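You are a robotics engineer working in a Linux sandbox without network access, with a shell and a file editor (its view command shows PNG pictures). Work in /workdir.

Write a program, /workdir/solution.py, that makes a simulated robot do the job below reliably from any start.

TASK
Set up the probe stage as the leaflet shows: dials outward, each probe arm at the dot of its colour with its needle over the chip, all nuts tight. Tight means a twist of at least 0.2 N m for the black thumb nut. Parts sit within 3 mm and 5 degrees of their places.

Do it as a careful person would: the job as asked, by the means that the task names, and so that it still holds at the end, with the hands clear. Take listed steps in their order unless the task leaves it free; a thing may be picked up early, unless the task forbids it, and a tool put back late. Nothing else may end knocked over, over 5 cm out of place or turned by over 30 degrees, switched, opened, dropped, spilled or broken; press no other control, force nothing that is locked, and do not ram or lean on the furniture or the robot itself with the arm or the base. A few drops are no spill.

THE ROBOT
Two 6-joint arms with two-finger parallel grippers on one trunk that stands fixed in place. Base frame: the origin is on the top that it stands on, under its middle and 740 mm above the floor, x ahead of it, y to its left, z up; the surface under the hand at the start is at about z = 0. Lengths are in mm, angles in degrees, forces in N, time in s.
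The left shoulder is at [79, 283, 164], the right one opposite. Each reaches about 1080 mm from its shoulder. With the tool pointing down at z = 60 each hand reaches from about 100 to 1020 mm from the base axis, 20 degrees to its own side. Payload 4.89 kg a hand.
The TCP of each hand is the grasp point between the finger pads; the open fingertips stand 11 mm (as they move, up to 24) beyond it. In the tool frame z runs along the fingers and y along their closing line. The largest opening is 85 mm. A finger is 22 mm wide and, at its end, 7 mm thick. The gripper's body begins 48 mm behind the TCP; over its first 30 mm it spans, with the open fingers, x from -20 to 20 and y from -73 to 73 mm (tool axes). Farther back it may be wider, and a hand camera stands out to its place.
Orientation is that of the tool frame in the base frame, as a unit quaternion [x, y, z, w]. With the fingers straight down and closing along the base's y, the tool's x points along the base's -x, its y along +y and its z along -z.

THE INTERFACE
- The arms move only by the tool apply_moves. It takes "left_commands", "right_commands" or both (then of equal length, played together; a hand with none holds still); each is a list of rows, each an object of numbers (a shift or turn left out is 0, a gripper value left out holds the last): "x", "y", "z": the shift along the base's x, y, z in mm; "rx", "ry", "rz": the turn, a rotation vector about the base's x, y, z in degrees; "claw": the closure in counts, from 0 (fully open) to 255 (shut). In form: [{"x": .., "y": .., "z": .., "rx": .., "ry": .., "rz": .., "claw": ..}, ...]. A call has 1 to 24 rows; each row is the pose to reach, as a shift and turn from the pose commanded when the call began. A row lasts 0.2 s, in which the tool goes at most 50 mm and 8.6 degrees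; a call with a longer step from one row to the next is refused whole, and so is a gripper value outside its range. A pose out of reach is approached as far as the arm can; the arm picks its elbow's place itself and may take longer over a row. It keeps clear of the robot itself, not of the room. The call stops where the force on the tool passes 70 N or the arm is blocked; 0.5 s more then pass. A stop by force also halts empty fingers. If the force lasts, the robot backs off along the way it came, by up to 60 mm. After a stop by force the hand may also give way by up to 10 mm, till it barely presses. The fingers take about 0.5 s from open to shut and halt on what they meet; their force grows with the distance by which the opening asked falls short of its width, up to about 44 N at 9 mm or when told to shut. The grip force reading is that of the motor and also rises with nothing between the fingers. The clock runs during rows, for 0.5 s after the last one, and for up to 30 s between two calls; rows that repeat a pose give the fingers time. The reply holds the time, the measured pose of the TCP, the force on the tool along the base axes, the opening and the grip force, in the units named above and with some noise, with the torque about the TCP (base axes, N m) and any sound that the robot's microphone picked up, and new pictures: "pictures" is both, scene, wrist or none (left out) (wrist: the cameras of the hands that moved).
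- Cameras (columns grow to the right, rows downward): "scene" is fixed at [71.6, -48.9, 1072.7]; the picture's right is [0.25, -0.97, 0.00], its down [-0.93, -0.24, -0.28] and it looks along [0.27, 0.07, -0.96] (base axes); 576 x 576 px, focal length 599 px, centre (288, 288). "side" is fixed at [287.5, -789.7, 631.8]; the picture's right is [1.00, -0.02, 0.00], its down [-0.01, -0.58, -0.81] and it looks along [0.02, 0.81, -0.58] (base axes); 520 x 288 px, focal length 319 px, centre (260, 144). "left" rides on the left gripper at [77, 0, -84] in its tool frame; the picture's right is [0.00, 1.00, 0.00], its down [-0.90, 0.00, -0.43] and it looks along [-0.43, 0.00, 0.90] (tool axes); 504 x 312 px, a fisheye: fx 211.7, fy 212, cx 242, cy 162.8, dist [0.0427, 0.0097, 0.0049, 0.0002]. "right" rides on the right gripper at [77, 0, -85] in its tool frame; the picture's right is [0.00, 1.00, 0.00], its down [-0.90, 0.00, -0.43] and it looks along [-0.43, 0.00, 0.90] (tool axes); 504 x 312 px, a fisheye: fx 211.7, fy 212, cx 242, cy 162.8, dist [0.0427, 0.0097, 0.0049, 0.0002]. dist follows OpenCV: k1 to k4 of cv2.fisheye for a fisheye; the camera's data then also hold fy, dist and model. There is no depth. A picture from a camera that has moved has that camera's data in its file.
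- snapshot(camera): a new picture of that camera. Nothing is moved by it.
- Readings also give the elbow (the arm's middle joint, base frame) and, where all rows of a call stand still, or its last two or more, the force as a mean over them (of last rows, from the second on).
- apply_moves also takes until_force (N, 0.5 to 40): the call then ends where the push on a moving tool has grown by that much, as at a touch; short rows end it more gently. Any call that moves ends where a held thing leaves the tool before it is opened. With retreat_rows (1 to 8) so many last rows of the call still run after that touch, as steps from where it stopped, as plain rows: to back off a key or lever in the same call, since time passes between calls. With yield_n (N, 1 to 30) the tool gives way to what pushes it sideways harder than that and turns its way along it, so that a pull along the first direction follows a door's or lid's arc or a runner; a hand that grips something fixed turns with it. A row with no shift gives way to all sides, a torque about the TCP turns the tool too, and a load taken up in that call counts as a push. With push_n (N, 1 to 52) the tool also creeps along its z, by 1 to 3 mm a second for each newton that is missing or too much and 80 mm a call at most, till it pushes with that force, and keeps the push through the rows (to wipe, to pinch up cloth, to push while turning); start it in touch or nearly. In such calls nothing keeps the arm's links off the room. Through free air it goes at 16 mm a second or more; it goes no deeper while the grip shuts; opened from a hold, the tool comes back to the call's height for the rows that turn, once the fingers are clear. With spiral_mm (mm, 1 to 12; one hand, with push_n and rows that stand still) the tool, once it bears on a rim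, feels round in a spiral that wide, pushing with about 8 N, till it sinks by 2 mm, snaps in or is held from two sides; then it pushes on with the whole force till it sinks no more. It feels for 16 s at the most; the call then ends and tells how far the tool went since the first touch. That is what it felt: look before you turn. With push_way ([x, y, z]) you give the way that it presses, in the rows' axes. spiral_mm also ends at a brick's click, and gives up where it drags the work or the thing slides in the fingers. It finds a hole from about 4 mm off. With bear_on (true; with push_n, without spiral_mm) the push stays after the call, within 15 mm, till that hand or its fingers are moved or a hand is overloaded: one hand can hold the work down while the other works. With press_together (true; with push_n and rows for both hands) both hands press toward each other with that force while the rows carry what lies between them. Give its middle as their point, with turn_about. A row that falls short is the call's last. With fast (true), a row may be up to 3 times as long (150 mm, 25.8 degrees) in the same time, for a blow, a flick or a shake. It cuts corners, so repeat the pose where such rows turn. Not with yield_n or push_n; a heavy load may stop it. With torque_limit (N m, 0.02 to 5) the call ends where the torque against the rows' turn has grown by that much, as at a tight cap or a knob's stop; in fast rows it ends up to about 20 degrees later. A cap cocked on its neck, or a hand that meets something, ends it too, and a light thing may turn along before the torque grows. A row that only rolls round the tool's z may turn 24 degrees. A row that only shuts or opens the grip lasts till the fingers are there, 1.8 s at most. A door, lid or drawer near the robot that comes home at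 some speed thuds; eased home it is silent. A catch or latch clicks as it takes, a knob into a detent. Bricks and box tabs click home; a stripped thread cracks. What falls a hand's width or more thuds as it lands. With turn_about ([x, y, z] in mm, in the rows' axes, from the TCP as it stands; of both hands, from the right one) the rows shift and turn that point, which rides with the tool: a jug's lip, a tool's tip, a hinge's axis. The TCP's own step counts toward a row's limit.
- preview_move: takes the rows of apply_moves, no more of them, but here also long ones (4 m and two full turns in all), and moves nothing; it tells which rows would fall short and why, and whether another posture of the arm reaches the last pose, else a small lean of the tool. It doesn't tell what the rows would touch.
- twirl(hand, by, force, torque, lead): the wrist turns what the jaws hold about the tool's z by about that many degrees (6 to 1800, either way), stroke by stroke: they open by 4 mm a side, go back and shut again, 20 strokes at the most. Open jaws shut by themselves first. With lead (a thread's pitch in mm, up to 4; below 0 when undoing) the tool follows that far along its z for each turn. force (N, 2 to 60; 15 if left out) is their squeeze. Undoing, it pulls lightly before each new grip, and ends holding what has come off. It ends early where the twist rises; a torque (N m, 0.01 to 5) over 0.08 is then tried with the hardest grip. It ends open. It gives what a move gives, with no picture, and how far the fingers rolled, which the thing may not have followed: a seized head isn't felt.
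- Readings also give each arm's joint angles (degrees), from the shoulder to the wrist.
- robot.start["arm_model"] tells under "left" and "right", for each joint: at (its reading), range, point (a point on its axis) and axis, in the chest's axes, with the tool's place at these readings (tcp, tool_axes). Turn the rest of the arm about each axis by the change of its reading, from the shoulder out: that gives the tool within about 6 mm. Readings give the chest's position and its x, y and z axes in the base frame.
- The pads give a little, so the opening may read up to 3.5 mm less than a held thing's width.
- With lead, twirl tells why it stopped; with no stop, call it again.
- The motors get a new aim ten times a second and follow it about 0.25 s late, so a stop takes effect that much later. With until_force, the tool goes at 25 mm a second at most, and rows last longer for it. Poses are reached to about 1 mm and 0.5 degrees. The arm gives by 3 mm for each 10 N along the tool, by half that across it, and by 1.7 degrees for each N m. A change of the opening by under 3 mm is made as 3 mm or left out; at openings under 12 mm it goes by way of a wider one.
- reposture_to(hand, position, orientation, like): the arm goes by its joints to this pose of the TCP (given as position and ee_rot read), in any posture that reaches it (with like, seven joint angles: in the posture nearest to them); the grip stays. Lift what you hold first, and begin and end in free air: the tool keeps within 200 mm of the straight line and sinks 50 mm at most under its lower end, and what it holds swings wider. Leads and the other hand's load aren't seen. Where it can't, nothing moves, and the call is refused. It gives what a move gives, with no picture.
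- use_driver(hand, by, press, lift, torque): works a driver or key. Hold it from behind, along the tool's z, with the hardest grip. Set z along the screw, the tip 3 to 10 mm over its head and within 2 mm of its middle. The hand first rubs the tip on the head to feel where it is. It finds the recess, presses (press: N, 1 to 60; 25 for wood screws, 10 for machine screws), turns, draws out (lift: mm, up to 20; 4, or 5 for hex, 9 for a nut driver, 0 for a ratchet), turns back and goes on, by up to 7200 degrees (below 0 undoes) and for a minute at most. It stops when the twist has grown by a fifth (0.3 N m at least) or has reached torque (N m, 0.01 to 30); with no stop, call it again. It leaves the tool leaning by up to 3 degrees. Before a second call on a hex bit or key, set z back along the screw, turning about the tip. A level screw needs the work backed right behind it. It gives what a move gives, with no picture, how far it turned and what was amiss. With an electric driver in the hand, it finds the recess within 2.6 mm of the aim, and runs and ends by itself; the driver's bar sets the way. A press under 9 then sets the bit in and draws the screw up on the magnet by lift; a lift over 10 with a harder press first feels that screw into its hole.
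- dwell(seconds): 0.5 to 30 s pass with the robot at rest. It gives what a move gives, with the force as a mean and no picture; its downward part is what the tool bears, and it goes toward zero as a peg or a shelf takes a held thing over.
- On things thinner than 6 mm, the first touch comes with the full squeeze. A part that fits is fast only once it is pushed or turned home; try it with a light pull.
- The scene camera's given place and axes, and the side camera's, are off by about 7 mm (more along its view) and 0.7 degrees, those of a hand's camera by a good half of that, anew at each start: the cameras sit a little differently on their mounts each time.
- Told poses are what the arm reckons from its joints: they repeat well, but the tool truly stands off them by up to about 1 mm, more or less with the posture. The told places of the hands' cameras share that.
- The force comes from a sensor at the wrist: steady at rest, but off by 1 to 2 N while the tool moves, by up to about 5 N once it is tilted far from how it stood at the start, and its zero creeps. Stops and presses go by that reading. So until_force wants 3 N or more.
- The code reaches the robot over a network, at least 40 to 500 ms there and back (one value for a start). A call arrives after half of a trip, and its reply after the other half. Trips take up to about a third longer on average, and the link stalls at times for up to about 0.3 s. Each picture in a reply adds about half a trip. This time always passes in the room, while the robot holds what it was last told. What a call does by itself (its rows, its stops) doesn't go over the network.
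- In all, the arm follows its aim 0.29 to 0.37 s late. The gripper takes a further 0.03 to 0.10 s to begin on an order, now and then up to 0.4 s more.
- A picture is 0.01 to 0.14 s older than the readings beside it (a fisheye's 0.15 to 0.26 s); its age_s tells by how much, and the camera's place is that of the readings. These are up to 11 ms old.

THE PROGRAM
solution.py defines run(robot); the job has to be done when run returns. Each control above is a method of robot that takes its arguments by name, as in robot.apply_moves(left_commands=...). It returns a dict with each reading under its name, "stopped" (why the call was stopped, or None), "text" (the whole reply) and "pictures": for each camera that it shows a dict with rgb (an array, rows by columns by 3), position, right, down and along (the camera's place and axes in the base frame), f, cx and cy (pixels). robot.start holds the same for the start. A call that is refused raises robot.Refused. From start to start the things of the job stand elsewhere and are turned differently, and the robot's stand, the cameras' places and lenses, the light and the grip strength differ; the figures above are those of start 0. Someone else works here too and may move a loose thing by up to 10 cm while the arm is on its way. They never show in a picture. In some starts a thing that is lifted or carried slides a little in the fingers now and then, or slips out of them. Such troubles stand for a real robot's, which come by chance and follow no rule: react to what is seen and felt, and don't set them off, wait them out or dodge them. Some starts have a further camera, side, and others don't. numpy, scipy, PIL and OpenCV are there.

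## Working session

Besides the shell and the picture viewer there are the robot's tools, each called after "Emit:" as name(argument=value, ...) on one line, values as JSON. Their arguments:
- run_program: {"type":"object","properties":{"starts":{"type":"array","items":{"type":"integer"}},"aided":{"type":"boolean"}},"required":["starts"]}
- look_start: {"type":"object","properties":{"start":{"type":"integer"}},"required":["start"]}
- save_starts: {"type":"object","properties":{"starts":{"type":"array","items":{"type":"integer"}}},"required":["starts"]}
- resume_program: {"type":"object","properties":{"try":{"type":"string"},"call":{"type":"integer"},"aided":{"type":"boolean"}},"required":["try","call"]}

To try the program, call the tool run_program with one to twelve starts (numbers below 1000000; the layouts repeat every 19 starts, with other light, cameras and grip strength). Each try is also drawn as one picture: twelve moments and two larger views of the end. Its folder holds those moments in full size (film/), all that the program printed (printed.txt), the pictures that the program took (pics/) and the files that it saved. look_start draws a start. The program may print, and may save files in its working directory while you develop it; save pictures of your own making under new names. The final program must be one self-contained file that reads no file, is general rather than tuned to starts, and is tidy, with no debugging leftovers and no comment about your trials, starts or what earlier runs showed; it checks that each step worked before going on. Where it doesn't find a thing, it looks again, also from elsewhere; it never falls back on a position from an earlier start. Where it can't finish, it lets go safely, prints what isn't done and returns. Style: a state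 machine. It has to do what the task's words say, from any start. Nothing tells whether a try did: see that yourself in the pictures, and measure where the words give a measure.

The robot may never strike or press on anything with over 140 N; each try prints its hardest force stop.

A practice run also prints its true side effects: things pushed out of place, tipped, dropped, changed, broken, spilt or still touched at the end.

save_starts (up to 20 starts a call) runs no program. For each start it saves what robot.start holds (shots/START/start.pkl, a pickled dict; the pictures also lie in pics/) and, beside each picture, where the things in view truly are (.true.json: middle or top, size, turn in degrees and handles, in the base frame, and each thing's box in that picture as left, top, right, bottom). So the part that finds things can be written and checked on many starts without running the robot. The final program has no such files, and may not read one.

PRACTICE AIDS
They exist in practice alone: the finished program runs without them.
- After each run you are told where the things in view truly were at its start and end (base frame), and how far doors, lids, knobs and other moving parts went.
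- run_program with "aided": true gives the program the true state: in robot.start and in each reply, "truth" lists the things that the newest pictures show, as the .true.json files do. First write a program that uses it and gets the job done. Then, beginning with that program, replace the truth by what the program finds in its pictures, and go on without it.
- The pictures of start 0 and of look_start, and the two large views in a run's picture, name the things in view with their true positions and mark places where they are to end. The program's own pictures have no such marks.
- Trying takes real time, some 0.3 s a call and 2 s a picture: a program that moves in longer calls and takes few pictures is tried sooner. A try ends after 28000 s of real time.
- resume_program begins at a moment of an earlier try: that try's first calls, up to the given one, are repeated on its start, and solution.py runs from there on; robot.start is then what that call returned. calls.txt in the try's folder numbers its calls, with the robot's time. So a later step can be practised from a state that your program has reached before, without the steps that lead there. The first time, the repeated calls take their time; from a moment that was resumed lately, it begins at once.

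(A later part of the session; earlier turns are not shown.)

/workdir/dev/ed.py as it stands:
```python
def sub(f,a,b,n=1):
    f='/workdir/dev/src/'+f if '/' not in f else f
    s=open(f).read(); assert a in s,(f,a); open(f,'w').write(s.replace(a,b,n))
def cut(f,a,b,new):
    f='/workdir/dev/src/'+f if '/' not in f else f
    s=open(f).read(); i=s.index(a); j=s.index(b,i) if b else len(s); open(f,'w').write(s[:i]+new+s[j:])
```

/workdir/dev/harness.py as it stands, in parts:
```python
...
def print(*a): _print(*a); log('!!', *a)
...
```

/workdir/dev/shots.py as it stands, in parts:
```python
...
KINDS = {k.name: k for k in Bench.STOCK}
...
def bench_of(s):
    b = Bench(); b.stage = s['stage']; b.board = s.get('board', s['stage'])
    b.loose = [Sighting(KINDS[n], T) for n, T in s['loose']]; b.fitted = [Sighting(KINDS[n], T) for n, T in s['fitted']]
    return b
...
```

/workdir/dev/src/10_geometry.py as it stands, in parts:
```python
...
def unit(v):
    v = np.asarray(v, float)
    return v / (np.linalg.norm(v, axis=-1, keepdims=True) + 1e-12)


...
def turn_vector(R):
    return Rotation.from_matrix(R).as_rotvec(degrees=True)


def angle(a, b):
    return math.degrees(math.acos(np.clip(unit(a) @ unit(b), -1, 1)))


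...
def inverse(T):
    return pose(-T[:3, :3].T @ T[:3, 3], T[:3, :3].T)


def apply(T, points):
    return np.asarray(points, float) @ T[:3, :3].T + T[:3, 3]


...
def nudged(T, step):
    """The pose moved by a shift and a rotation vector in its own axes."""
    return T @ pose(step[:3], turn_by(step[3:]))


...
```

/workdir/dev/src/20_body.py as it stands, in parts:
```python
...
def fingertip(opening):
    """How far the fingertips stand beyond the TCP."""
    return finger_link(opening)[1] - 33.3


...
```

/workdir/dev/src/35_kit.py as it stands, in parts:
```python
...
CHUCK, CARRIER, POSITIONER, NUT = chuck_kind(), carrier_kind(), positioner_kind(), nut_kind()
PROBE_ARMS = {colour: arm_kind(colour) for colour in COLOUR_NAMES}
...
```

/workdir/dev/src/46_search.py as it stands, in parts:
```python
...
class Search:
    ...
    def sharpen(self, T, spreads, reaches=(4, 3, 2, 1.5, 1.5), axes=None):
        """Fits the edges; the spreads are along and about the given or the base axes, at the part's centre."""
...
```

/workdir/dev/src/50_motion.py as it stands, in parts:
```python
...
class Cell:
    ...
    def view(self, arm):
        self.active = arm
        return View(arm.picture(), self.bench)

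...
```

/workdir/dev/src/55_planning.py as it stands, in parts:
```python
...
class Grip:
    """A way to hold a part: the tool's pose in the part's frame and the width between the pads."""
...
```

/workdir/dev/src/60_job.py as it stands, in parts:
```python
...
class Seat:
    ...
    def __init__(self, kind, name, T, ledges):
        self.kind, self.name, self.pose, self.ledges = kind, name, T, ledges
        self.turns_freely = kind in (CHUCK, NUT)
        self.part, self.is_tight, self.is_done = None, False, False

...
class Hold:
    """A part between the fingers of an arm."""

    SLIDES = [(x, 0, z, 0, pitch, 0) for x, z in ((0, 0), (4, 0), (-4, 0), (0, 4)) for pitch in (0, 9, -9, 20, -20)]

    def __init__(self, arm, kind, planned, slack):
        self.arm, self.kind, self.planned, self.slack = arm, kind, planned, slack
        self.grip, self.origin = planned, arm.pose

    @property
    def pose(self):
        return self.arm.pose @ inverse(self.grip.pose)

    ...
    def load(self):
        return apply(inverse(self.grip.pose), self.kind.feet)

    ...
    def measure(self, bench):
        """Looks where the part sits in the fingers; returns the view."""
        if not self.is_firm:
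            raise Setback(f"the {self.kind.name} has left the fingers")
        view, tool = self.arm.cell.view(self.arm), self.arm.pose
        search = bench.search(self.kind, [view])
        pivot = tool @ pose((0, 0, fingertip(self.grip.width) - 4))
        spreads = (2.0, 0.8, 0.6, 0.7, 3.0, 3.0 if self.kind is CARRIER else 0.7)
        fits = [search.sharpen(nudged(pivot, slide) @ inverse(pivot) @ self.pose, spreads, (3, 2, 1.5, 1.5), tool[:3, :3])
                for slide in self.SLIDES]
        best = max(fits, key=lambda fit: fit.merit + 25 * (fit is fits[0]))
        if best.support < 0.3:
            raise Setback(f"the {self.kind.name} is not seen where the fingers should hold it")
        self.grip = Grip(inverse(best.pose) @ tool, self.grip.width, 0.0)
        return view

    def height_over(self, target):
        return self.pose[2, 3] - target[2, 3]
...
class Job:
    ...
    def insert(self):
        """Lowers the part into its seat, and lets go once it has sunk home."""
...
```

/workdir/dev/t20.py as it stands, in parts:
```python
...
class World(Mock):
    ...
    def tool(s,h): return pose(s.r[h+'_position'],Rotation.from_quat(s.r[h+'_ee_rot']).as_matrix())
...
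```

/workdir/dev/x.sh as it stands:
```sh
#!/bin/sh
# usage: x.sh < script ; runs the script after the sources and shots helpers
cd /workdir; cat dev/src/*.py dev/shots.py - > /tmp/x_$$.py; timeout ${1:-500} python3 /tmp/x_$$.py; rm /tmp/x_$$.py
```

```bash
cd /workdir; cat > /tmp/e.py <<'E'
import sys; sys.path.insert(0,'/workdir/dev')
from ed import *
cut('60_job.py','''    SLIDES = ''','''    def __init__(self, arm, kind, planned''','''    SLIDES = list(itertools.product(((0, 0), (4, 0), (-4, 0), (0, 3.5)), (0, 9, -9, 20, -20)))

''')
cut('60_job.py','''        view, tool = self.arm.cell.view(self.arm), self.arm.pose
''','''        if best.support < 0.3:''','''        view, tool = self.arm.cell.view(self.arm), self.arm.pose
        search, fits = bench.search(self.kind, [view]), []
        pivot = tool @ pose((0, 0, fingertip(self.grip.width) - 4))
        sight = unit(apply(inverse(pivot), view.eye))
        for (aside, out), pitch in self.SLIDES:
            spreads = (0.6 if out else 2.0, 0.8, 1.2 if out else 0.4, 0.7, 3.0, 3.0 if self.kind is CARRIER else 0.7)
            start = nudged(pivot, (aside, 0, out, 0, pitch, 0)) @ inverse(pivot) @ self.pose
            fit = search.sharpen(start, spreads, (3, 2, 1.5, 1.5), tool[:3, :3])
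            slide = (inverse(pivot) @ fit.pose @ inverse(self.pose) @ pivot)[:3, 3]
            unseen = abs(slide @ sight) - 1.4 * abs(slide @ np.cross(sight, Y))
            fits.append((fit.merit - 25 * bool(fits) - 40 * max(unseen - 1, 0), fit))
        best = max(fits, key=lambda item: item[0])[1]
''')
sub('60_job.py','''"""Looks where the part sits in the fingers; returns the view."""''','''"""Looks where the part sits in the fingers; a slide straight along the line of sight is not believed."""''')
E
python3 /tmp/e.py; cat > dev/t21.py <<'E'
# replays Hold.measure on logged shots
import sys,os
MID={CHUCK:(0,0,8),CARRIER:(0,0,7.5),POSITIONER:(6.5,0,17),NUT:(0,0,7),**{k:(-27,0,4.5) for k in PROBE_ARMS.values()}}
class A: pass
runs=sorted(r.split('/')[-1] for p in os.environ.get('R','011 014').split() for r in glob.glob(f'/workdir/runs/{p}_start*'))[int(os.environ['H'])::2]; E=[]
for run_ in runs:
    hold=None
    for i,s in enumerate(load(run_)):
        if not s['hold'] or s['tag'] not in('CARRY','INSERT','SET_DOWN'): continue
        kind=KINDS[s['hold'][0]]; a=A(); a.pose=s['tool']; a.opening=s['opening']; a.cell=A(); a.cell.view=lambda arm:view(s)
        if s['tag']=='CARRY' or hold is None: hold=Hold(a,kind,Grip(s['hold'][2],s['hold'][3],0),14)
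        hold.arm=a
        try: hold.measure(bench_of(s))
        except Setback as e: print(run_,i,e); continue
        tr=[t for t in s['truth'] or [] if kind.name in t['name']]
        if not tr: continue
        m=apply(hold.pose,MID[kind]); t=min(tr,key=lambda t:np.linalg.norm(m-t['centre'])); e=(m-t['centre'])@s['tool'][:3,:3]; E.append(e)
        p,b=inverse(hold.planned.pose),inverse(hold.grip.pose); sh=apply(b,kind.centre)-apply(p,kind.centre); tu=turn_vector(b[:3,:3]@p[:3,:3].T)
        if np.linalg.norm(e)>2.9 or np.linalg.norm(sh)>2.7 or abs(tu[1])>6: print(run_,i,s['tag'][:3],kind.name[:10],'shift',sh.round(1),'pitch %.0f'%tu[1],'err(tool)',e.round(1),'tilt %.0f/%.0f'%(angle(hold.pose[:3,2],Z),t['tilt']))
print(len(E),np.mean(E,0),np.std(E,0))
E
export OMP_NUM_THREADS=1 OPENBLAS_NUM_THREADS=1; (H=0 dev/x.sh 560 < dev/t21.py > /tmp/h0.txt 2>&1 &  H=1 dev/x.sh 560 < dev/t21.py > /tmp/h1.txt 2>&1; wait); cat /tmp/h0.txt /tmp/h1.txt; grep -h "spiral" runs/01[14]*/log.txt | sed 's/.*o [0-9.]* //' | cut -c1-260 | sort | uniq -c | sort -rn | head
```

```text
011_start0 116 CAR yellow pro shift [-0.5  0.3  2.9] pitch -0 err(tool) [-0.6  0.4  1.9] tilt 90/90
011_start0 117 SET yellow pro shift [-2.1  0.3  2.8] pitch 1 err(tool) [-2.6  0.3  2.1] tilt 0/1
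011_start0 139 CAR thumb nut shift [-0.1  0.6  3.2] pitch -5 err(tool) [-0.2  0.5  1.4] tilt 5/0
011_start0 140 INS thumb nut shift [-0.9  0.6  3.1] pitch -4 err(tool) [-0.9  1.5  1.9] tilt 0/3
011_start8 94 INS green prob shift [ 1.  -1.2  0.2] pitch 1 err(tool) [ 1.2 -1.9 -1.9] tilt 1/1
011_start8 174 CAR thumb nut shift [ 0.  -0.5 -0. ] pitch 0 err(tool) [ 2.2 -1.6 -1.3] tilt 45/45
014_start10 85 INS blue probe shift [ 1.1  1.  -0.2] pitch 19 err(tool) [-0.2  0.8 -7.3] tilt 19/2
014_start10 86 INS blue probe shift [-0.6  1.4  1.5] pitch -2 err(tool) [-1.6  1.3  3.1] tilt 22/20
014_start10 87 INS blue probe shift [-0.6  1.3  1.5] pitch -2 err(tool) [-1.9  1.1  3.4] tilt 2/2
014_start12 102 SET blue probe shift [0.3 0.5 2.9] pitch -1 err(tool) [-0.4  0.5  2.9] tilt 90/89
014_start12 107 SET blue probe shift [ 0.5 -0.6  2.8] pitch 9 err(tool) [-3.  -1.4  6.4] tilt 9/1
014_start18 144 CAR thumb nut shift [-0.3  0.5  2.6] pitch 20 err(tool) [ 1.3  0.6 -0.1] tilt 145/180
014_start6 102 CAR blue probe shift [-2.4 -0.4  3.3] pitch -10 err(tool) [3.6 0.1 3. ] tilt 86/79
014_start6 103 SET blue probe shift [-13.5  -0.2   1.3] pitch -30 err(tool) [-0.2  0.5  0.6] tilt 90/93
014_start6 108 SET blue probe shift [ 0.2  0.3 -0. ] pitch -6 err(tool) [1.6 0.6 0. ] tilt 90/90
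317 [0.1  0.04 0.25] [0.94 0.85 1.  ]
011_start2 78 INS positioner shift [-0.2  1.   3.2] pitch 0 err(tool) [0.2 0.7 0.8] tilt 1/0
011_start2 79 INS positioner shift [-0.3  0.7  3.1] pitch -0 err(tool) [0.4 0.6 1.3] tilt 1/0
011_start2 88 INS blue probe shift [2.6 1.  0.3] pitch 1 err(tool) [ 1.4  0.5 -0.6] tilt 0/1
011_start2 126 CAR green prob shift [-0.8 -0.2 -0. ] pitch 9 err(tool) [-3.6 -0.7  2.5] tilt 90/90
011_start2 127 SET green prob shift [-1.9 -0.3  4.4] pitch 1 err(tool) [-2.1 -0.7  3.8] tilt 90/90
011_start4 48 INS positioner shift [-0.9  0.4  2.6] pitch -1 err(tool) [-1.1  0.7  0.8] tilt 1/0
011_start4 93 INS yellow pro shift [ 0.1 -0.1  2.9] pitch 13 err(tool) [-1.5  1.   2.3] tilt 11/13
011_start4 94 INS yellow pro shift [-0.7 -0.2  2.8] pitch 13 err(tool) [-2.4  1.1  2.9] tilt 5/4
011_start7 99 CAR red probe  shift [-0.5 -0.6  2.1] pitch -1 err(tool) [-1.8 -0.5  2.4] tilt 0/1
011_start7 100 INS red probe  shift [ 0.9 -0.5  2.1] pitch -1 err(tool) [-0.4 -0.6  3.2] tilt 1/2
011_start9 101 INS red probe  shift [-1.3  0.9  3. ] pitch -8 err(tool) [-2.3  0.3  5.4] tilt 9/2
014_start11 99 SET yellow pro shift [ 3.4  0.3 -0.1] pitch 8 err(tool) [-0.4 -0.3  2.5] tilt 90/89
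014_start5 44 INS positioner shift [-1.4  0.2  4.1] pitch -2 err(tool) [-0.3  0.   0.2] tilt 2/1
014_start5 103 INS red probe  shift [ 0.9 -0.8  4. ] pitch 4 err(tool) [ 0.  -0.8  1.8] tilt 4/4
014_start5 104 INS red probe  shift [ 0.2 -0.8  4.1] pitch 3 err(tool) [-0.8 -0.7  2.9] tilt 1/2
317 [0.08 0.13 0.16] [0.9  0.64 0.84]
      1 stopped in row 2 (right hand): it sank and bears again, or is held from two sides; the commanded pose is now the measured one ['the right tool went since the first touch: [1.6, -0.9, -54.4]']
      1 stopped in row 2 (right hand): it sank and bears again, or is held from two sides; the commanded pose is now the measured one ['the right tool went since the first touch: [1.2, 1.5, -12.1]']
      1 stopped in row 2 (right hand): it sank and bears again, or is held from two sides; the commanded pose is now the measured one ['the right tool went since the first touch: [1.0, -0.7, 0.1]']
      1 stopped in row 2 (right hand): it sank and bears again, or is held from two sides; the commanded pose is now the measured one ['the right tool went since the first touch: [0.7, 0.4, -42.1]']
      1 stopped in row 2 (right hand): it sank and bears again, or is held from two sides; the commanded pose is now the measured one ['the right tool went since the first touch: [0.7, 0.2, -0.3]']
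      1 stopped in row 2 (right hand): it sank and bears again, or is held from two sides; the commanded pose is now the measured one ['the right tool went since the first touch: [0.6, 1.4, -24.6]']
      1 stopped in row 2 (right hand): it sank and bears again, or is held from two sides; the commanded pose is now the measured one ['the right tool went since the first touch: [0.5, -1.0, -12.4]']
      1 stopped in row 2 (right hand): it sank and bears again, or is held from two sides; the commanded pose is now the measured one ['the right tool went since the first touch: [0.5, -0.9, -24.4]']
      1 stopped in row 2 (right hand): it sank and bears again, or is held from two sides; the commanded pose is now the measured one ['the right tool went since the first touch: [0.4, 0.1, -12.5]']
      1 stopped in row 2 (right hand): it sank and bears again, or is held from two sides; the commanded pose is now the measured one ['the right tool went since the first touch: [0.3, -0.1, -42.2]']
```

```bash
cd /workdir && ls dev dev/src runs && wc -l dev/src/*.py && cat dev/build.sh && cat dev/src/00_head.py dev/src/10_geometry.py dev/src/20_body.py
```

```text
dev:
all20.sh
build.sh
cal0.py
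cam0.py
collect.py
corr1.npy
corr1b.npy
ctx.sh
data.py
e1.py
e2.py
e3.py
e4.py
e5.py
ed.py
geo.py
hard.py
harness.py
inhand.py
layouts.py
mock.py
mont.py
pc_fit.py
pc_load.py
probe_base.py
probe_check.py
shots.py
show.sh
src
src_bak1
stop_early.py
t1.py
t10.py
t11.py
t12.py
t13.py
t14.py
t15.py
t16.py
t17.py
t18.py
t2.py
t20.py
t21.py
t3.py
t4.py
t5.py
t6.py
t7.py
t8.py
t9.py
why.py
x.sh
xlib.py

dev/src:
00_head.py
10_geometry.py
20_body.py
30_model.py
35_kit.py
40_picture.py
44_stage.py
46_search.py
48_bench.py
50_motion.py
55_planning.py
60_job.py

runs:
002_start0
003_start1
004_start1
005_start1
006_start1
007_start6
007_start7
007_start8
008_start0
008_start10
008_start12
008_start18
008_start2
008_start3
008_start5
008_start9
009_start0
009_start1
009_start2
010_start0
010_start1
010_start2
011_start0
011_start2
011_start3
011_start4
011_start6
011_start7
011_start8
011_start9
012_start0
012_start1
012_start2
012_start3
012_start4
013_start3
014_start10
014_start11
014_start12
014_start13
014_start14
014_start15
014_start16
014_start17
014_start18
014_start5
014_start6
014_start7
015_start0
015_start2
    14 dev/src/00_head.py
   212 dev/src/10_geometry.py
   115 dev/src/20_body.py
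   106 dev/src/30_model.py
   136 dev/src/35_kit.py
   156 dev/src/40_picture.py
    61 dev/src/44_stage.py
   324 dev/src/46_search.py
   102 dev/src/48_bench.py
   342 dev/src/50_motion.py
   244 dev/src/55_planning.py
   594 dev/src/60_job.py
  2406 total
#!/bin/sh
# usage: build.sh [harness [extra]]
cd /workdir; cat dev/src/*.py > solution.py
for f in "$@"; do cat dev/$f.py >> solution.py; done
python3 -c "exec(open('solution.py').read())" && wc -l solution.py
"""Sets up the probe stage: chuck, chip carrier, positioners, probe arms and thumb nuts."""

import collections
import enum
import functools
import heapq
import itertools
import math

import cv2
import numpy as np
from scipy import ndimage
from scipy.spatial.transform import Rotation

# --------------------------------------------------------------------------------------
# Geometry: poses are 4 x 4 matrices, lengths are in mm and angles in degrees
# --------------------------------------------------------------------------------------

X, Y, Z = np.eye(3)


def unit(v):
    v = np.asarray(v, float)
    return v / (np.linalg.norm(v, axis=-1, keepdims=True) + 1e-12)


def turn(axis, degrees):
    """Rotation matrix about an axis."""
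    return cv2.Rodrigues(unit(axis) * math.radians(degrees))[0]


def turn_by(vector):
    """Rotation matrix of a rotation vector."""
    return cv2.Rodrigues(np.radians(np.asarray(vector, float)))[0]


def turn_vector(R):
    return Rotation.from_matrix(R).as_rotvec(degrees=True)


def angle(a, b):
    return math.degrees(math.acos(np.clip(unit(a) @ unit(b), -1, 1)))


def wrap(degrees, period=360):
    return (degrees + period / 2) % period - period / 2


def heading(v):
    return math.degrees(math.atan2(v[1], v[0]))


def pose(position=(0, 0, 0), R=None):
    T = np.eye(4)
    T[:3, 3] = position
    if R is not None:
        T[:3, :3] = R
    return T


def inverse(T):
    return pose(-T[:3, :3].T @ T[:3, 3], T[:3, :3].T)


def apply(T, points):
    return np.asarray(points, float) @ T[:3, :3].T + T[:3, 3]


def shifted(T, shift):
    """The pose moved along the axes of the frame that it is given in."""
    return pose(T[:3, 3] + shift, T[:3, :3])


def nudged(T, step):
    """The pose moved by a shift and a rotation vector in its own axes."""
    return T @ pose(step[:3], turn_by(step[3:]))


def difference(A, B):
    """The shift and rotation vector, in the axes of A, that lead from A to B."""
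    D = inverse(A) @ B
    return np.r_[D[:3, 3], turn_vector(D[:3, :3])]


def between(A, B, share):
    vector = turn_vector(B[:3, :3] @ A[:3, :3].T)
    return pose(A[:3, 3] + share * (B[:3, 3] - A[:3, 3]), turn_by(share * vector) @ A[:3, :3])


def frame_along(z, y_hint=Y):
    """Axes with the given z, and with y as near to the hint as can be."""
    z = unit(z)
    x = np.cross(y_hint, z)
    x = unit(x if np.linalg.norm(x) > 1e-6 else np.cross(z, [0.6, 0.0, 0.8]))
    return np.column_stack([x, np.cross(z, x), z])


class Solids:
    """A set of boxes and cylinders; a cylinder stands along the z axis of its frame."""

    def __init__(self, frames=(), halves=(), rounds=()):
        self.frames = np.array(frames, float).reshape(-1, 4, 4)
        self.halves = np.array(halves, float).reshape(-1, 3)
        self.rounds = np.array(rounds, bool)

    def __add__(self, other):
        return Solids(np.concatenate([self.frames, other.frames]),
                      np.concatenate([self.halves, other.halves]),
                      np.concatenate([self.rounds, other.rounds]))

    def at(self, T):
        return Solids(T @ self.frames, self.halves, self.rounds)

    def grown(self, margin):
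        return Solids(self.frames, self.halves + margin, self.rounds)

    def only(self, keep):
        return Solids(self.frames[keep], self.halves[keep], self.rounds[keep])

    def near(self, point, radius):
        return self.only(self.distances(np.array([point], float))[:, 0] < radius)

    def clears(self, points, clearance):
        """Tells whether all points keep this distance from the solids."""
        centres = self.frames[:, :3, 3]
        spans = np.einsum("nij,nj->ni", np.abs(self.frames[:, :3, :3]), self.halves) + clearance
        close = np.all((points.min(axis=0) < centres + spans) & (points.max(axis=0) > centres - spans), axis=1)
        within = np.ones((close.sum(), len(points)), bool)
        for i in range(3):
            within &= np.abs(points[:, i] - centres[close, i, None]) < spans[close, i, None]
        close[close] = within.any(axis=1)
        return not close.any() or bool(self.only(close).distance(points[within.any(axis=0)]).min() > clearance)

    def local(self, points):
        return (points[None] - self.frames[:, None, :3, 3]) @ self.frames[:, :3, :3]

    def distances(self, points):
        local = self.local(points)
        q = np.abs(local) - self.halves[:, None]
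        r = self.rounds
        q[r, :, 0] = np.hypot(local[r, :, 0], local[r, :, 1]) - self.halves[r, :1]
        q[r, :, 1] = -1e3
        return np.linalg.norm(np.maximum(q, 0), axis=2) + np.minimum(q.max(axis=2), 0)

    def distance(self, points):
        """Signed distance of each point from the nearest solid."""
        points = np.asarray(points, float).reshape(-1, 3)
        return self.distances(points).min(axis=0, initial=1e3)

    def depths(self, eye, rays):
        """How far each ray runs from the eye before it meets a solid."""
        start, way = self.local(eye[None]), rays @ self.frames[:, :3, :3] + 1e-9
        near, far = (-self.halves[:, None] - start) / way, (self.halves[:, None] - start) / way
        enter, leave = np.minimum(near, far), np.maximum(near, far)
        r = self.rounds
        a = (way[r, :, :2] ** 2).sum(axis=2)
        b = (way[r, :, :2] * start[r, :, :2]).sum(axis=2)
        c = (start[r, :, :2] ** 2).sum(axis=2) - self.halves[r, :1] ** 2
        root = np.sqrt(np.maximum(b * b - a * c, 0))
        enter[r, :, :2], leave[r, :, :2] = ((-b - root) / a)[..., None], ((-b + root) / a)[..., None]
        enter = np.maximum(enter.max(axis=2), 0)
        return np.where(enter < leave.min(axis=2), enter, np.inf).min(axis=0, initial=np.inf)

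    def hide(self, points, eye):
        """Tells for each point whether a solid stands between it and the eye."""
        return self.depths(eye, unit(points - eye)) < np.linalg.norm(points - eye, axis=1)

    def surface(self, spacing):
        """Points all over the surfaces, edges included."""
        clouds = []
        for T, half, is_round in zip(self.frames, self.halves, self.rounds):
            ticks = [np.linspace(-1, 1, int(2 * h / spacing) + 2) for h in half]
            grid = np.stack(np.meshgrid(*ticks), axis=-1).reshape(-1, 3)
            grid = grid[np.abs(grid).max(axis=1) == 1]
            if is_round:
                grid[:, :2] = unit(grid[:, :2]) * np.abs(grid[:, :2]).max(axis=1, keepdims=True)
            clouds.append(apply(T, grid * half))
        return np.concatenate(clouds)

    def facets(self, area):
        """Points that each stand for so much of the surfaces, and their normals."""
        points, normals = [], []
        for T, half, is_round in zip(self.frames, self.halves, self.rounds):
            for axis, side in itertools.product(range(3), (1, -1)):
                size = 4 * half.prod() / half[axis] * (np.pi / 4 if is_round else 1)
                p = np.insert(2 * spread(int(size / area + 0.5), 2) - 1, axis, side, axis=1)
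                n = np.tile(side * np.eye(3)[axis], (len(p), 1))
                if is_round:
                    p[:, :2] = unit(p[:, :2]) * np.abs(p[:, :2]).max(axis=1, keepdims=True)
                    n = n if axis == 2 else p * [1, 1, 0]
                points.append(apply(T, p * half))
                normals.append(n @ T[:3, :3].T)
        return np.concatenate(points), np.concatenate(normals)


def spread(count, dimensions):
    """Evenly spread points in the unit cube."""
    return (0.5 + np.arange(count)[:, None] * [0.8191725, 0.6710436, 0.5497005][:dimensions]) % 1


def sphere_depths(spheres, eye, rays):
    """How far each ray runs from the eye before it meets one of the spheres (x, y, z, radius)."""
    centres = spheres[:, :3] - eye
    along = rays @ centres.T
    chord = along ** 2 - (centres ** 2).sum(axis=1) + spheres[:, 3] ** 2
    return np.where((chord > 0) & (along > 0), along - np.sqrt(np.abs(chord)), np.inf).min(axis=1)


def box(low, high):
    low, high = np.array(low, float), np.array(high, float)
    return Solids([pose((low + high) / 2)], [np.abs(high - low) / 2], [False])


def cylinder(a, b, radius):
    a, b = np.array(a, float), np.array(b, float)
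    return Solids([pose((a + b) / 2, frame_along(b - a))],
                  [[radius, radius, np.linalg.norm(b - a) / 2]], [True])


def bar(a, b, width, thickness):
    """A box from a to b whose width lies along x."""
    a, b = np.array(a, float), np.array(b, float)
    return Solids([pose((a + b) / 2, frame_along(b - a, X))],
                  [[thickness / 2, width / 2, np.linalg.norm(b - a) / 2]], [False])


# --------------------------------------------------------------------------------------
# The robot's own body
# --------------------------------------------------------------------------------------

HANDS = ("left", "right")
OTHER = {"left": "right", "right": "left"}
SIDE = {"left": 1.0, "right": -1.0}
FULL_OPENING = 85.2
LENS = np.array([77.0, 0.0, -84.5])
FINGERS_DOWN = np.diag([-1.0, 1.0, -1.0])

MAST = (cylinder((-3, 0, 0), (-3, 0, 50), 50) + cylinder((-3, 0, 50), (-3, 0, 82), 36)
        + box((-122, -29, 78), (73, 29, 97)) + cylinder((0, 0, 95), (-210, 0, 1000), 22))


def tool_pose(position, yaw=0.0, pitch=0.0):
    """Fingers down; at yaw 0 the camera looks ahead, and a positive pitch raises its gaze."""
    return pose(position, turn(Z, yaw) @ turn(Y, -pitch) @ FINGERS_DOWN)


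def finger_link(opening):
    """The inner link of a finger as (y, z) in the tool frame."""
    y = (opening - FULL_OPENING) / 2 + 37.0
    return y, math.sqrt(57.5 ** 2 - y ** 2)


def fingertip(opening):
    """How far the fingertips stand beyond the TCP."""
    return finger_link(opening)[1] - 33.3


def pads(opening):
    tip, inner = fingertip(opening), opening / 2
    return (box((-11, inner, tip - 37.5), (11, inner + 7.5, tip))
            + box((-11, -inner, tip - 37.5), (11, -inner - 7.5, tip)))


def linkage(opening):
    """All of the gripper but its pads and camera, in the tool frame."""
    y, z = finger_link(opening)
    swing = math.atan2(37, 44) - math.atan2(y, z)
    crank = (30.6 + 31.7 * math.cos(swing - 0.12), -83.5 + 31.7 * math.sin(swing - 0.12))
    solids = cylinder((0, 0, -142), (0, 0, -86), 38) + box((-29, -40, -90), (29, 40, -66))
    for s in (1, -1):
        inner, outer = (0, s * (13.2 + y), z - 77.5), (0, s * (31.2 + y), z - 84.0)
        solids += bar((0, s * 13.2, -77.5), inner, 39, 12)
        solids += bar((0, s * crank[0], crank[1]), outer, 27, 12)
        solids += bar(outer, (0, s * (opening / 2 + 5), z - 56), 16, 7)
        for joint, half in ((inner, 19.5), (outer, 13.5), ((0, s * crank[0], crank[1]), 13.5)):
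            solids += cylinder(joint - half * X, joint + half * X, 6.5)
    return solids


CAMERA_CASE = box((56, -23, -122), (104, 23, -76)) + box((30, -10, -140), (80, 10, -105))


@functools.lru_cache(maxsize=None)
def hand_points(opening):
    """Points on the pads, and on the rest of the hand, in the tool frame."""
    return pads(opening).surface(3.0), (linkage(opening) + CAMERA_CASE).surface(9.0)


class Linkage:
    """Kinematics of one arm with its elbow up, from the arm model that the robot tells."""

    def __init__(self, hand, model, chest):
        points, tcp = np.array(model["point"], float), np.array(model["tcp"], float)
        across = unit(model["axis"][1])
        self.side = SIDE[hand]
        self.base = points[0] + chest
        self.offsets = (points[[1, 3, 5]] - points[0]) @ across
        self.upper = np.linalg.norm(np.cross(points[3] - points[1], across))
        self.lower = np.linalg.norm(points[4] - points[3])
        self.wrist = abs((points[6] - points[5]) @ unit(model["axis"][5]))
        self.hand = np.linalg.norm(np.cross(tcp - points[5], unit(model["axis"][5])))
        self.ranges = np.array(model["range"], float)[[0, 1, 3, 4, 5, 6]]

    def solve(self, T):
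        """Joint angles and the chain of joint centres for a tool pose, or None."""
        tool = T[:3, 2]
        centre = T[:3, 3] - self.hand * tool
        reach = math.hypot(*(centre - self.base)[:2])
        if reach < abs(self.offsets[2]) + 5:
            return None
        facing = heading(centre - self.base) - math.degrees(math.asin(self.offsets[2] / reach))
        ahead, across = turn(Z, facing)[:, :2].T
        axis = unit(np.cross(tool, across))
        forearm_end = centre - self.wrist * axis + (self.offsets[1] - self.offsets[2]) * across
        out, up = (forearm_end - self.base) @ ahead, (forearm_end - self.base)[2]
        bend = (out ** 2 + up ** 2 - self.upper ** 2 - self.lower ** 2) / (2 * self.upper * self.lower)
        if abs(bend) > 1:
            return None
        bend = math.acos(bend)
        lean = math.atan2(out, up) - math.atan2(self.lower * math.sin(bend),
                                                self.upper + self.lower * math.cos(bend))
        elbow = self.base + self.upper * (math.sin(lean) * ahead + math.cos(lean) * Z)
        joints = np.array([
            -self.side * wrap(facing), math.degrees(lean), math.degrees(bend),
            math.degrees(lean + bend + math.atan2(axis[2], axis @ ahead)),
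            angle(tool, -self.side * across),
            self.side * math.degrees(math.atan2(T[:3, 1] @ -axis, T[:3, 0] @ -axis))])
        inward = np.sign(self.offsets[0]) * across
        shoulder, wrist_top = self.base + self.offsets[0] * across, centre - self.wrist * axis
        links = [(self.base - 164 * Z, self.base - 122 * Z, 77), (self.base - 101 * Z, self.base + 19 * Z, 57),
                 (self.base + 38 * inward, shoulder, 60), (shoulder, elbow + self.offsets[0] * across, 58),
                 (elbow + self.offsets[0] * across + 15 * inward, elbow, 62),
                 (elbow + self.offsets[1] * across, forearm_end, 46),
                 (forearm_end - 15 * inward, wrist_top, 54), (wrist_top - 15 * axis, centre, 49),
                 (centre - 18 * tool, centre + 95 * tool, 44)]
        return joints, links

    def within_range(self, joints, margin=3.0):
        return bool(np.all(joints > self.ranges[:, 0] + margin) and np.all(joints < self.ranges[:, 1] - margin))
```

```bash
cd /workdir && cat dev/src/50_motion.py
```

```text
# --------------------------------------------------------------------------------------
# Moving the arms
# --------------------------------------------------------------------------------------

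class Setback(Exception):
    """A step that did not work out and that may be tried anew."""


class NoWay(Setback):
    """A pose that the hand cannot get to."""


def claw_for(opening):
    return int(round(np.clip(255 * (1 - opening / FULL_OPENING), 0, 255)))


def steps(A, B, length=45.0, degrees=8.0):
    """Poses along the straight way from A to B, without A."""
    d = difference(A, B)
    count = max(1, math.ceil(np.linalg.norm(d[:3]) / length), math.ceil(np.linalg.norm(d[3:]) / degrees))
    return [between(A, B, (i + 1) / count) for i in range(count)]


def backed(T, distance):
    """The tool pose drawn back along the fingers."""
    return T @ pose((0, 0, -distance))


def lean_and_yaw(T):
    """Splits an orientation into a yaw with the fingers down and a lean that follows it."""
    lean = unit(np.cross(-Z, T[:3, 2])) * angle(-Z, T[:3, 2])
    return lean, heading(turn_by(-lean) @ -T[:3, 0])


def sphere_gap(a, b):
    """The smallest gap between two sets of spheres (x, y, z, radius)."""
    distances = np.linalg.norm(a[:, None, :3] - b[None, :, :3], axis=2)
    return float((distances - a[:, 3:] - b[:, 3]).min())


class Posture:
    """An arm's joint angles at a tool pose, and spheres for the room that the robot keeps round it."""

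    COUNTS = (3, 5, 5, 13, 4, 11, 4, 4, 4)
    SHOULDER, TRUNK, FOREARM = sum(COUNTS[:3]), sum(COUNTS[:4]), sum(COUNTS[:6])
    HAND = np.array([[0, 24, 10, 34], [0, -24, 10, 34], [0, 40, -32, 39], [0, -40, -32, 39], [1, 45, -73, 47],
                     [1, -45, -73, 47], [-20, 0, -99, 61], [80, 0, -102, 39]], float)
    POST = np.linspace((14, -2, 33, 20), (-70, -5, 246, 20), 8)

    def __init__(self, T, joints, links):
        self.joints = joints
        self.links = np.vstack([np.column_stack([a + np.outer(np.arange(count) / (count - 1), b - a), [radius] * count])
                                for (a, b, radius), count in zip(links, self.COUNTS)])
        self.hand = np.column_stack([apply(T, self.HAND[:, :3]), self.HAND[:, 3]])
        self.spheres = np.vstack([self.links, self.hand])
        self.own_gap = sphere_gap(self.spheres[self.FOREARM:], np.vstack([self.links[:self.TRUNK], self.POST]))

    def gap(self, other):
        """How much more room than it needs the arm has from itself and from the other arm."""
        return min(self.own_gap, sphere_gap(self.spheres, other.spheres))


class Arm:
    """One arm with its gripper and camera."""

    LEAST_GAP, FAIR_GAP, AMPLE_GAP = -3.0, 8.0, 28.0
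    MOST_BEND = 158.0
    PARK_FACINGS = (25, 55, 85, 115, 140, 165, 0)
    LEVELS = (95, 120, 150, 210, 280, 360, 440)
    HUBS = ((300, 0, 150), (290, -200, 125), (330, 200, 200), (300, -100, 280))

    def __init__(self, cell, hand):
        self.cell, self.hand = cell, hand
        start = cell.readings
        self.linkage = Linkage(hand, start["arm_model"][hand], np.array(start["chest position"], float))
        self.mount = np.zeros(6)
        parks = [self.park_pose(SIDE[hand] * facing) for facing in self.PARK_FACINGS]
        self.parks = [(T, self.posture(T)) for T in parks]

    @property
    def other(self):
        return self.cell.arms[OTHER[self.hand]]

    @property
    def pose(self):
        return pose(self.reading("position"), Rotation.from_quat(self.reading("ee_rot")).as_matrix())

    @property
    def opening(self):
        return float(self.reading("opening"))

    def reading(self, name):
        return self.cell.readings[f"{self.hand}_{name}"]

    def park_pose(self, facing):
        place = self.linkage.base * [1, 1, 0] + turn(Z, facing) @ [370, self.linkage.offsets[2], 370]
        return tool_pose(place, facing)

    def posture(self, T):
        solved = self.linkage.solve(T)
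        return solved and Posture(T, *solved)

    def fits(self, T, margin=3.0):
        """The posture at a tool pose if that is in reach, and the arm clear of itself and the room."""
        posture = self.posture(T)
        if (not posture or not self.linkage.within_range(posture.joints, margin)
                or posture.joints[2] > self.MOST_BEND or not 25 < posture.joints[4] < 155
                or posture.own_gap < self.LEAST_GAP - 3 + min(margin, 3)
                or sphere_gap(posture.hand, posture.links[Posture.TRUNK:Posture.FOREARM - 3]) < 0):
            return None
        moving = posture.links[Posture.SHOULDER:]
        return posture if (self.cell.room.distance(moving[:, :3]) - moving[:, 3]).min() > 10 else None

    def cramp(self, poses, margin=3.0):
        """A cost for the arm's lack of room at these poses; infinite where it cannot take them."""
        postures = [self.fits(T, margin) for T in poses]
        if not all(postures):
            return np.inf
        gap = max(min(p.gap(parked) for p in postures) for _, parked in self.other.parks)
        return np.inf if gap < self.LEAST_GAP else max(self.AMPLE_GAP - gap, 0) / 2 + 4 * max(self.FAIR_GAP - gap, 0)

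    def sweeps(self, A, B):
        """Ways from A to B: straight, with the wrist going round the arm's base, and wide round it."""
        base, wrist = self.linkage.base * [1, 1, 0], self.linkage.hand
        (lean_a, yaw_a), (lean_b, yaw_b) = lean_and_yaw(A), lean_and_yaw(B)
        joints_a, joints_b = self.posture(A).joints, self.posture(B).joints
        swing = -SIDE[self.hand] * (joints_b[0] - joints_a[0])
        spin = wrap(yaw_b - yaw_a)
        spin += 360 * round((swing + SIDE[self.hand] * (joints_b[5] - joints_a[5]) - spin) / 360)
        for back, arc, bulge in ((0, 0, 0), (wrist, swing, 0), (wrist, swing, 70), (wrist, swing, 160)):
            a, b = (backed(T, back)[:3, 3] - base for T in (A, B))
            length = np.linalg.norm(B[:3, 3] - A[:3, 3]) * (1 + 0.6 * abs(arc) / 180) + 3 * bulge
            count = max(1, math.ceil(length / 42), math.ceil(math.hypot(spin, *(lean_b - lean_a)) / 7.8))
            way = []
            for share in np.arange(1, count + 1) / count:
                place, lean = (turn(Z, share * arc) @ (p + share * (turn(Z, -arc) @ q - p))
                               for p, q in ((a, b), (lean_a, lean_b)))
                place += bulge * math.sin(np.pi * share) * unit(place * [1, 1, 0])
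                way.append(backed(pose(base + place, turn_by(lean) @ turn(Z, yaw_a + share * spin) @ FINGERS_DOWN), -back))
            yield way

    def is_free(self, way, start, other, gap, points, solids, clearance):
        """Tells whether the arm can follow these poses with this gap, and the hand's points clear of the solids."""
        last = self.posture(start)
        for T in way:
            posture = self.fits(T, margin=0.5)
            if (not posture or np.abs(posture.joints - last.joints).max() > 45
                    or posture.gap(other) < gap or not solids.clears(apply(T, points), clearance)):
                return False
            last = posture
        return True

    def direct_routes(self, start, goal, other, load):
        """Ways up, across and down to the goal, the roomy and low ones first."""
        ends = self.posture(start), self.posture(goal)
        points = TRAVEL_POINTS if load is None else np.vstack([TRAVEL_POINTS, load])
        lowest = max(start[2, 3], goal[2, 3])
        levels = [None, lowest] + [level for level in self.LEVELS if level > lowest + 10]
        tightest = min(end.gap(other) for end in ends) - 2
        gaps = sorted({min(self.AMPLE_GAP, tightest), min(self.FAIR_GAP, tightest), self.LEAST_GAP - 2}, reverse=True)
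        for gap, level in itertools.product(gaps, levels):
            A, B = (T if level is None else shifted(T, (level - T[2, 3]) * Z) for T in (start, goal))
            rise = steps(start, A, 35) if A[2, 3] > start[2, 3] + 0.5 else []
            sink = steps(B, goal, 35) if B[2, 3] > goal[2, 3] + 0.5 else []
            if self.posture(A) and self.posture(B) and all(
                    self.is_free(way, T, other, gap, BODY_POINTS, self.cell.furniture, 2) for way, T in ((rise, start), (sink, B))):
                for way in self.sweeps(A, B):
                    if self.is_free(way, A, other, gap, points, self.cell.skyline, 6):
                        yield rise + way + sink
                        break

    def routes(self, goal, other, load=None):
        """The direct ways to the goal, and then those by way of a place in front of the robot."""
        start = self.pose
        yield from self.direct_routes(start, goal, other, load)
        roll = np.clip((self.posture(start).joints[5] + self.posture(goal).joints[5]) / 2, -120, 120)
        for x, y, z in self.HUBS:
            place = np.array([x, SIDE[self.hand] * y, z], float)
            facing = -SIDE[self.hand] * self.posture(tool_pose(place)).joints[0]
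            hub = tool_pose(place, facing + SIDE[self.hand] * roll)
            if self.fits(hub) and self.posture(hub).gap(other) > self.AMPLE_GAP:
                first = next(self.direct_routes(start, hub, other, load), None)
                second = first and next(self.direct_routes(hub, goal, other, load), None)
                if second:
                    yield first + second

    def rows(self, way, opening=None):
        start, rows, last = self.pose, [], np.zeros(3)
        for T in way:
            vector = turn_vector(T[:3, :3] @ start[:3, :3].T)
            last = min(vector, vector - 360 * unit(vector), key=lambda v: np.linalg.norm(v - last))
            rows.append(dict(zip(("x", "y", "z", "rx", "ry", "rz"), np.r_[T[:3, 3] - start[:3, 3], last].tolist())))
            if opening is not None:
                rows[-1]["claw"] = claw_for(opening)
        return {f"{self.hand}_commands": rows}

    def allows(self, way):
        """Asks the robot whether it would follow these poses."""
        picked = sorted(set(np.linspace(0, len(way) - 1, 24).round().astype(int)))
        try:
            return "fall short" not in self.cell.robot.preview_move(**self.rows([way[i] for i in picked]))["text"]
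        except self.cell.robot.Refused:
            return False

    def follow(self, way, opening=None, **options):
        """Runs through the poses; returns why the arm was stopped, or None."""
        while way:
            way = [T for A, B in zip([self.pose] + way, way) for T in steps(A, B, 48.0, 8.3)]
            count = 24 if len(way) > 48 or len(way) <= 24 else (len(way) + 1) // 2
            stopped = self.cell.call("apply_moves", **self.rows(way[:count], opening), **options)
            if stopped:
                return stopped
            if np.linalg.norm(self.pose[:3, 3] - way[:count][-1][:3, 3]) > 12:
                return "the hand fell short of its aim"
            way = way[count:]
        return None

    def move(self, way, opening=None, **options):
        """Like follow, for moves that nothing should stop."""
        stopped = self.follow(way, opening, **options)
        if stopped:
            raise Setback(stopped)

    def set_opening(self, opening):
        return self.cell.call("apply_moves", **{f"{self.hand}_commands": [{"claw": claw_for(opening)}]})

    def travel(self, goal, load=None, opening=None, then=(), beside=()):
        """Goes to a pose through free air; the other arm makes room for it and for the poses to come."""
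        ask = functools.partial(self.clear_way, goal, load, then, beside)
        way = ask() or (self.withdraw(load) and ask())
        if not way:
            raise NoWay(f"no free way for the {self.hand} hand")
        self.move(way + way[-1:], opening)

    def clear_way(self, goal, load, then, beside):
        other, postures = self.other, [self.posture(T) for T in (goal, *then, *beside)]
        if not all(postures):
            return None
        here = other.pose
        places = [(min(p.gap(there) for p in postures), np.linalg.norm(T - here), T, there)
                  for T, there in [(here, other.posture(here))] + other.parks]
        places.sort(key=lambda place: (-min(place[0], self.AMPLE_GAP), place[1]))
        for gap, _, place, there in places[:4]:
            routes = self.routes(goal, there, load)
            first = next(routes, None) if gap > self.LEAST_GAP - 2 else None
            if first is None or (np.linalg.norm(place - other.pose) > 5 and not other.go_aside(place)):
                continue
            return next((way for way in itertools.islice(itertools.chain([first], routes), 4)
                         if self.allows(way + list(then))), None)
        return None

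    def go_aside(self, place, load=None):
        routes = self.routes(place, self.other.posture(self.other.pose), load)
        way = next((way for way in itertools.islice(routes, 4) if self.allows(way)), None)
        if way:
            self.move(way)
        return bool(way)

    def withdraw(self, load=None):
        """Goes to the nearest parking place that it can get to."""
        places = sorted((T for T, _ in self.parks), key=lambda T: np.linalg.norm(T - self.pose))
        return any(self.go_aside(place, load) for place in places[:3])

    def blinds(self, posture):
        """The spheres of both arms that may stand before this arm's camera."""
        return np.vstack([posture.links[:Posture.FOREARM], self.other.posture(self.other.pose).spheres])

    def picture(self):
        data = self.cell.robot.snapshot(camera=self.hand)["pictures"][self.hand]
        return Picture(data, self.pose, self.opening, self.mount, self.blinds(self.posture(self.pose)))

    def viewpoints(self, target, distance, tilts):
        """Tool poses from which the camera sees the target, with what each costs."""
        here = self.pose
        joints = self.posture(here).joints
        patch = target + np.vstack([circle(np.zeros(3), 20, 4), np.zeros(3)])
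        for tilt, yaw in itertools.product(tilts, range(0, 360, 30)):
            sight = turn(Z, yaw) @ turn(Y, -tilt) @ -Z
            T = tool_pose((0, 0, 0), yaw, tilt - 20)
            T = shifted(T, target - distance * sight - apply(T, LENS))
            cramp = self.cramp([T], margin=10.0)
            if cramp > 6 or not self.cell.skyline.clears(apply(T, TRAVEL_POINTS), 8):
                continue
            posture, eye = self.posture(T), apply(T, LENS)
            rays, reach = unit(patch - eye), np.linalg.norm(patch - eye, axis=1) - 12
            own = np.minimum(sphere_depths(posture.links[:Posture.FOREARM], eye, rays), MAST.depths(eye, rays))
            if own[-1] < reach[-1]:
                continue
            blocked = np.mean(sphere_depths(self.blinds(posture), eye, rays) < reach) + 3 * np.mean(own < reach)
            yield (np.linalg.norm(T[:3, 3] - here[:3, 3]) + 3 * np.abs(posture.joints - joints).max()
                   + 8 * abs(tilt - tilts[0]) + 400 * blocked + 40 * cramp), T


BODY_POINTS = (linkage(50.0) + CAMERA_CASE).surface(25.0)
TRAVEL_POINTS = (pads(FULL_OPENING) + pads(0.0) + linkage(FULL_OPENING) + CAMERA_CASE).surface(25.0)


class Cell:
    """The robot with its two arms, at the bench."""

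    def __init__(self, robot):
        self.robot, self.readings, self.bench = robot, robot.start, Bench()
        self.update_room()
        self.arms = {hand: Arm(self, hand) for hand in HANDS}
        self.active = self.arms["left"]

    def update_room(self):
        self.furniture, self.room, self.skyline = self.bench.furniture, self.bench.blanket(38), self.bench.blanket(47)

    def elbow_room(self, point):
        """How far a place on the table is from the feet of the arms and of the mast."""
        return min(math.hypot(*point[:2]) - 50, *(np.linalg.norm((point - arm.linkage.base)[:2]) - 75 for arm in self.arms.values()))

    def call(self, name, **arguments):
        reply = getattr(self.robot, name)(**arguments)
        self.readings = {**self.readings, **reply}
        return reply["stopped"]

    def view(self, arm):
        self.active = arm
        return View(arm.picture(), self.bench)

    def look_at(self, target, distance, tilts, earlier=(), across=None):
        """A new view of a place, from another side than the earlier ones and at best across an axis; or None."""
        options = []
        for arm in self.arms.values():
            for cost, T in arm.viewpoints(target, distance, tilts):
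                sight = unit(apply(T, LENS) - target)
                apart = min((angle(sight, view.eye - target) for view in earlier), default=90)
                cost += 450 * (arm is not self.active) + 3 * max(-SIDE[arm.hand] * T[1, 3] - 40, 0) + 25 * max(45 - apart, 0)
                if across is not None:
                    cost += 1200 * abs(sight @ across)
                if apart > 14:
                    options.append((cost, arm, T))
        for _, arm, T in sorted(options, key=lambda option: option[0])[:5]:
            try:
                arm.travel(T, opening=FULL_OPENING)
            except NoWay:
                continue
            return self.view(arm)
        return None
```

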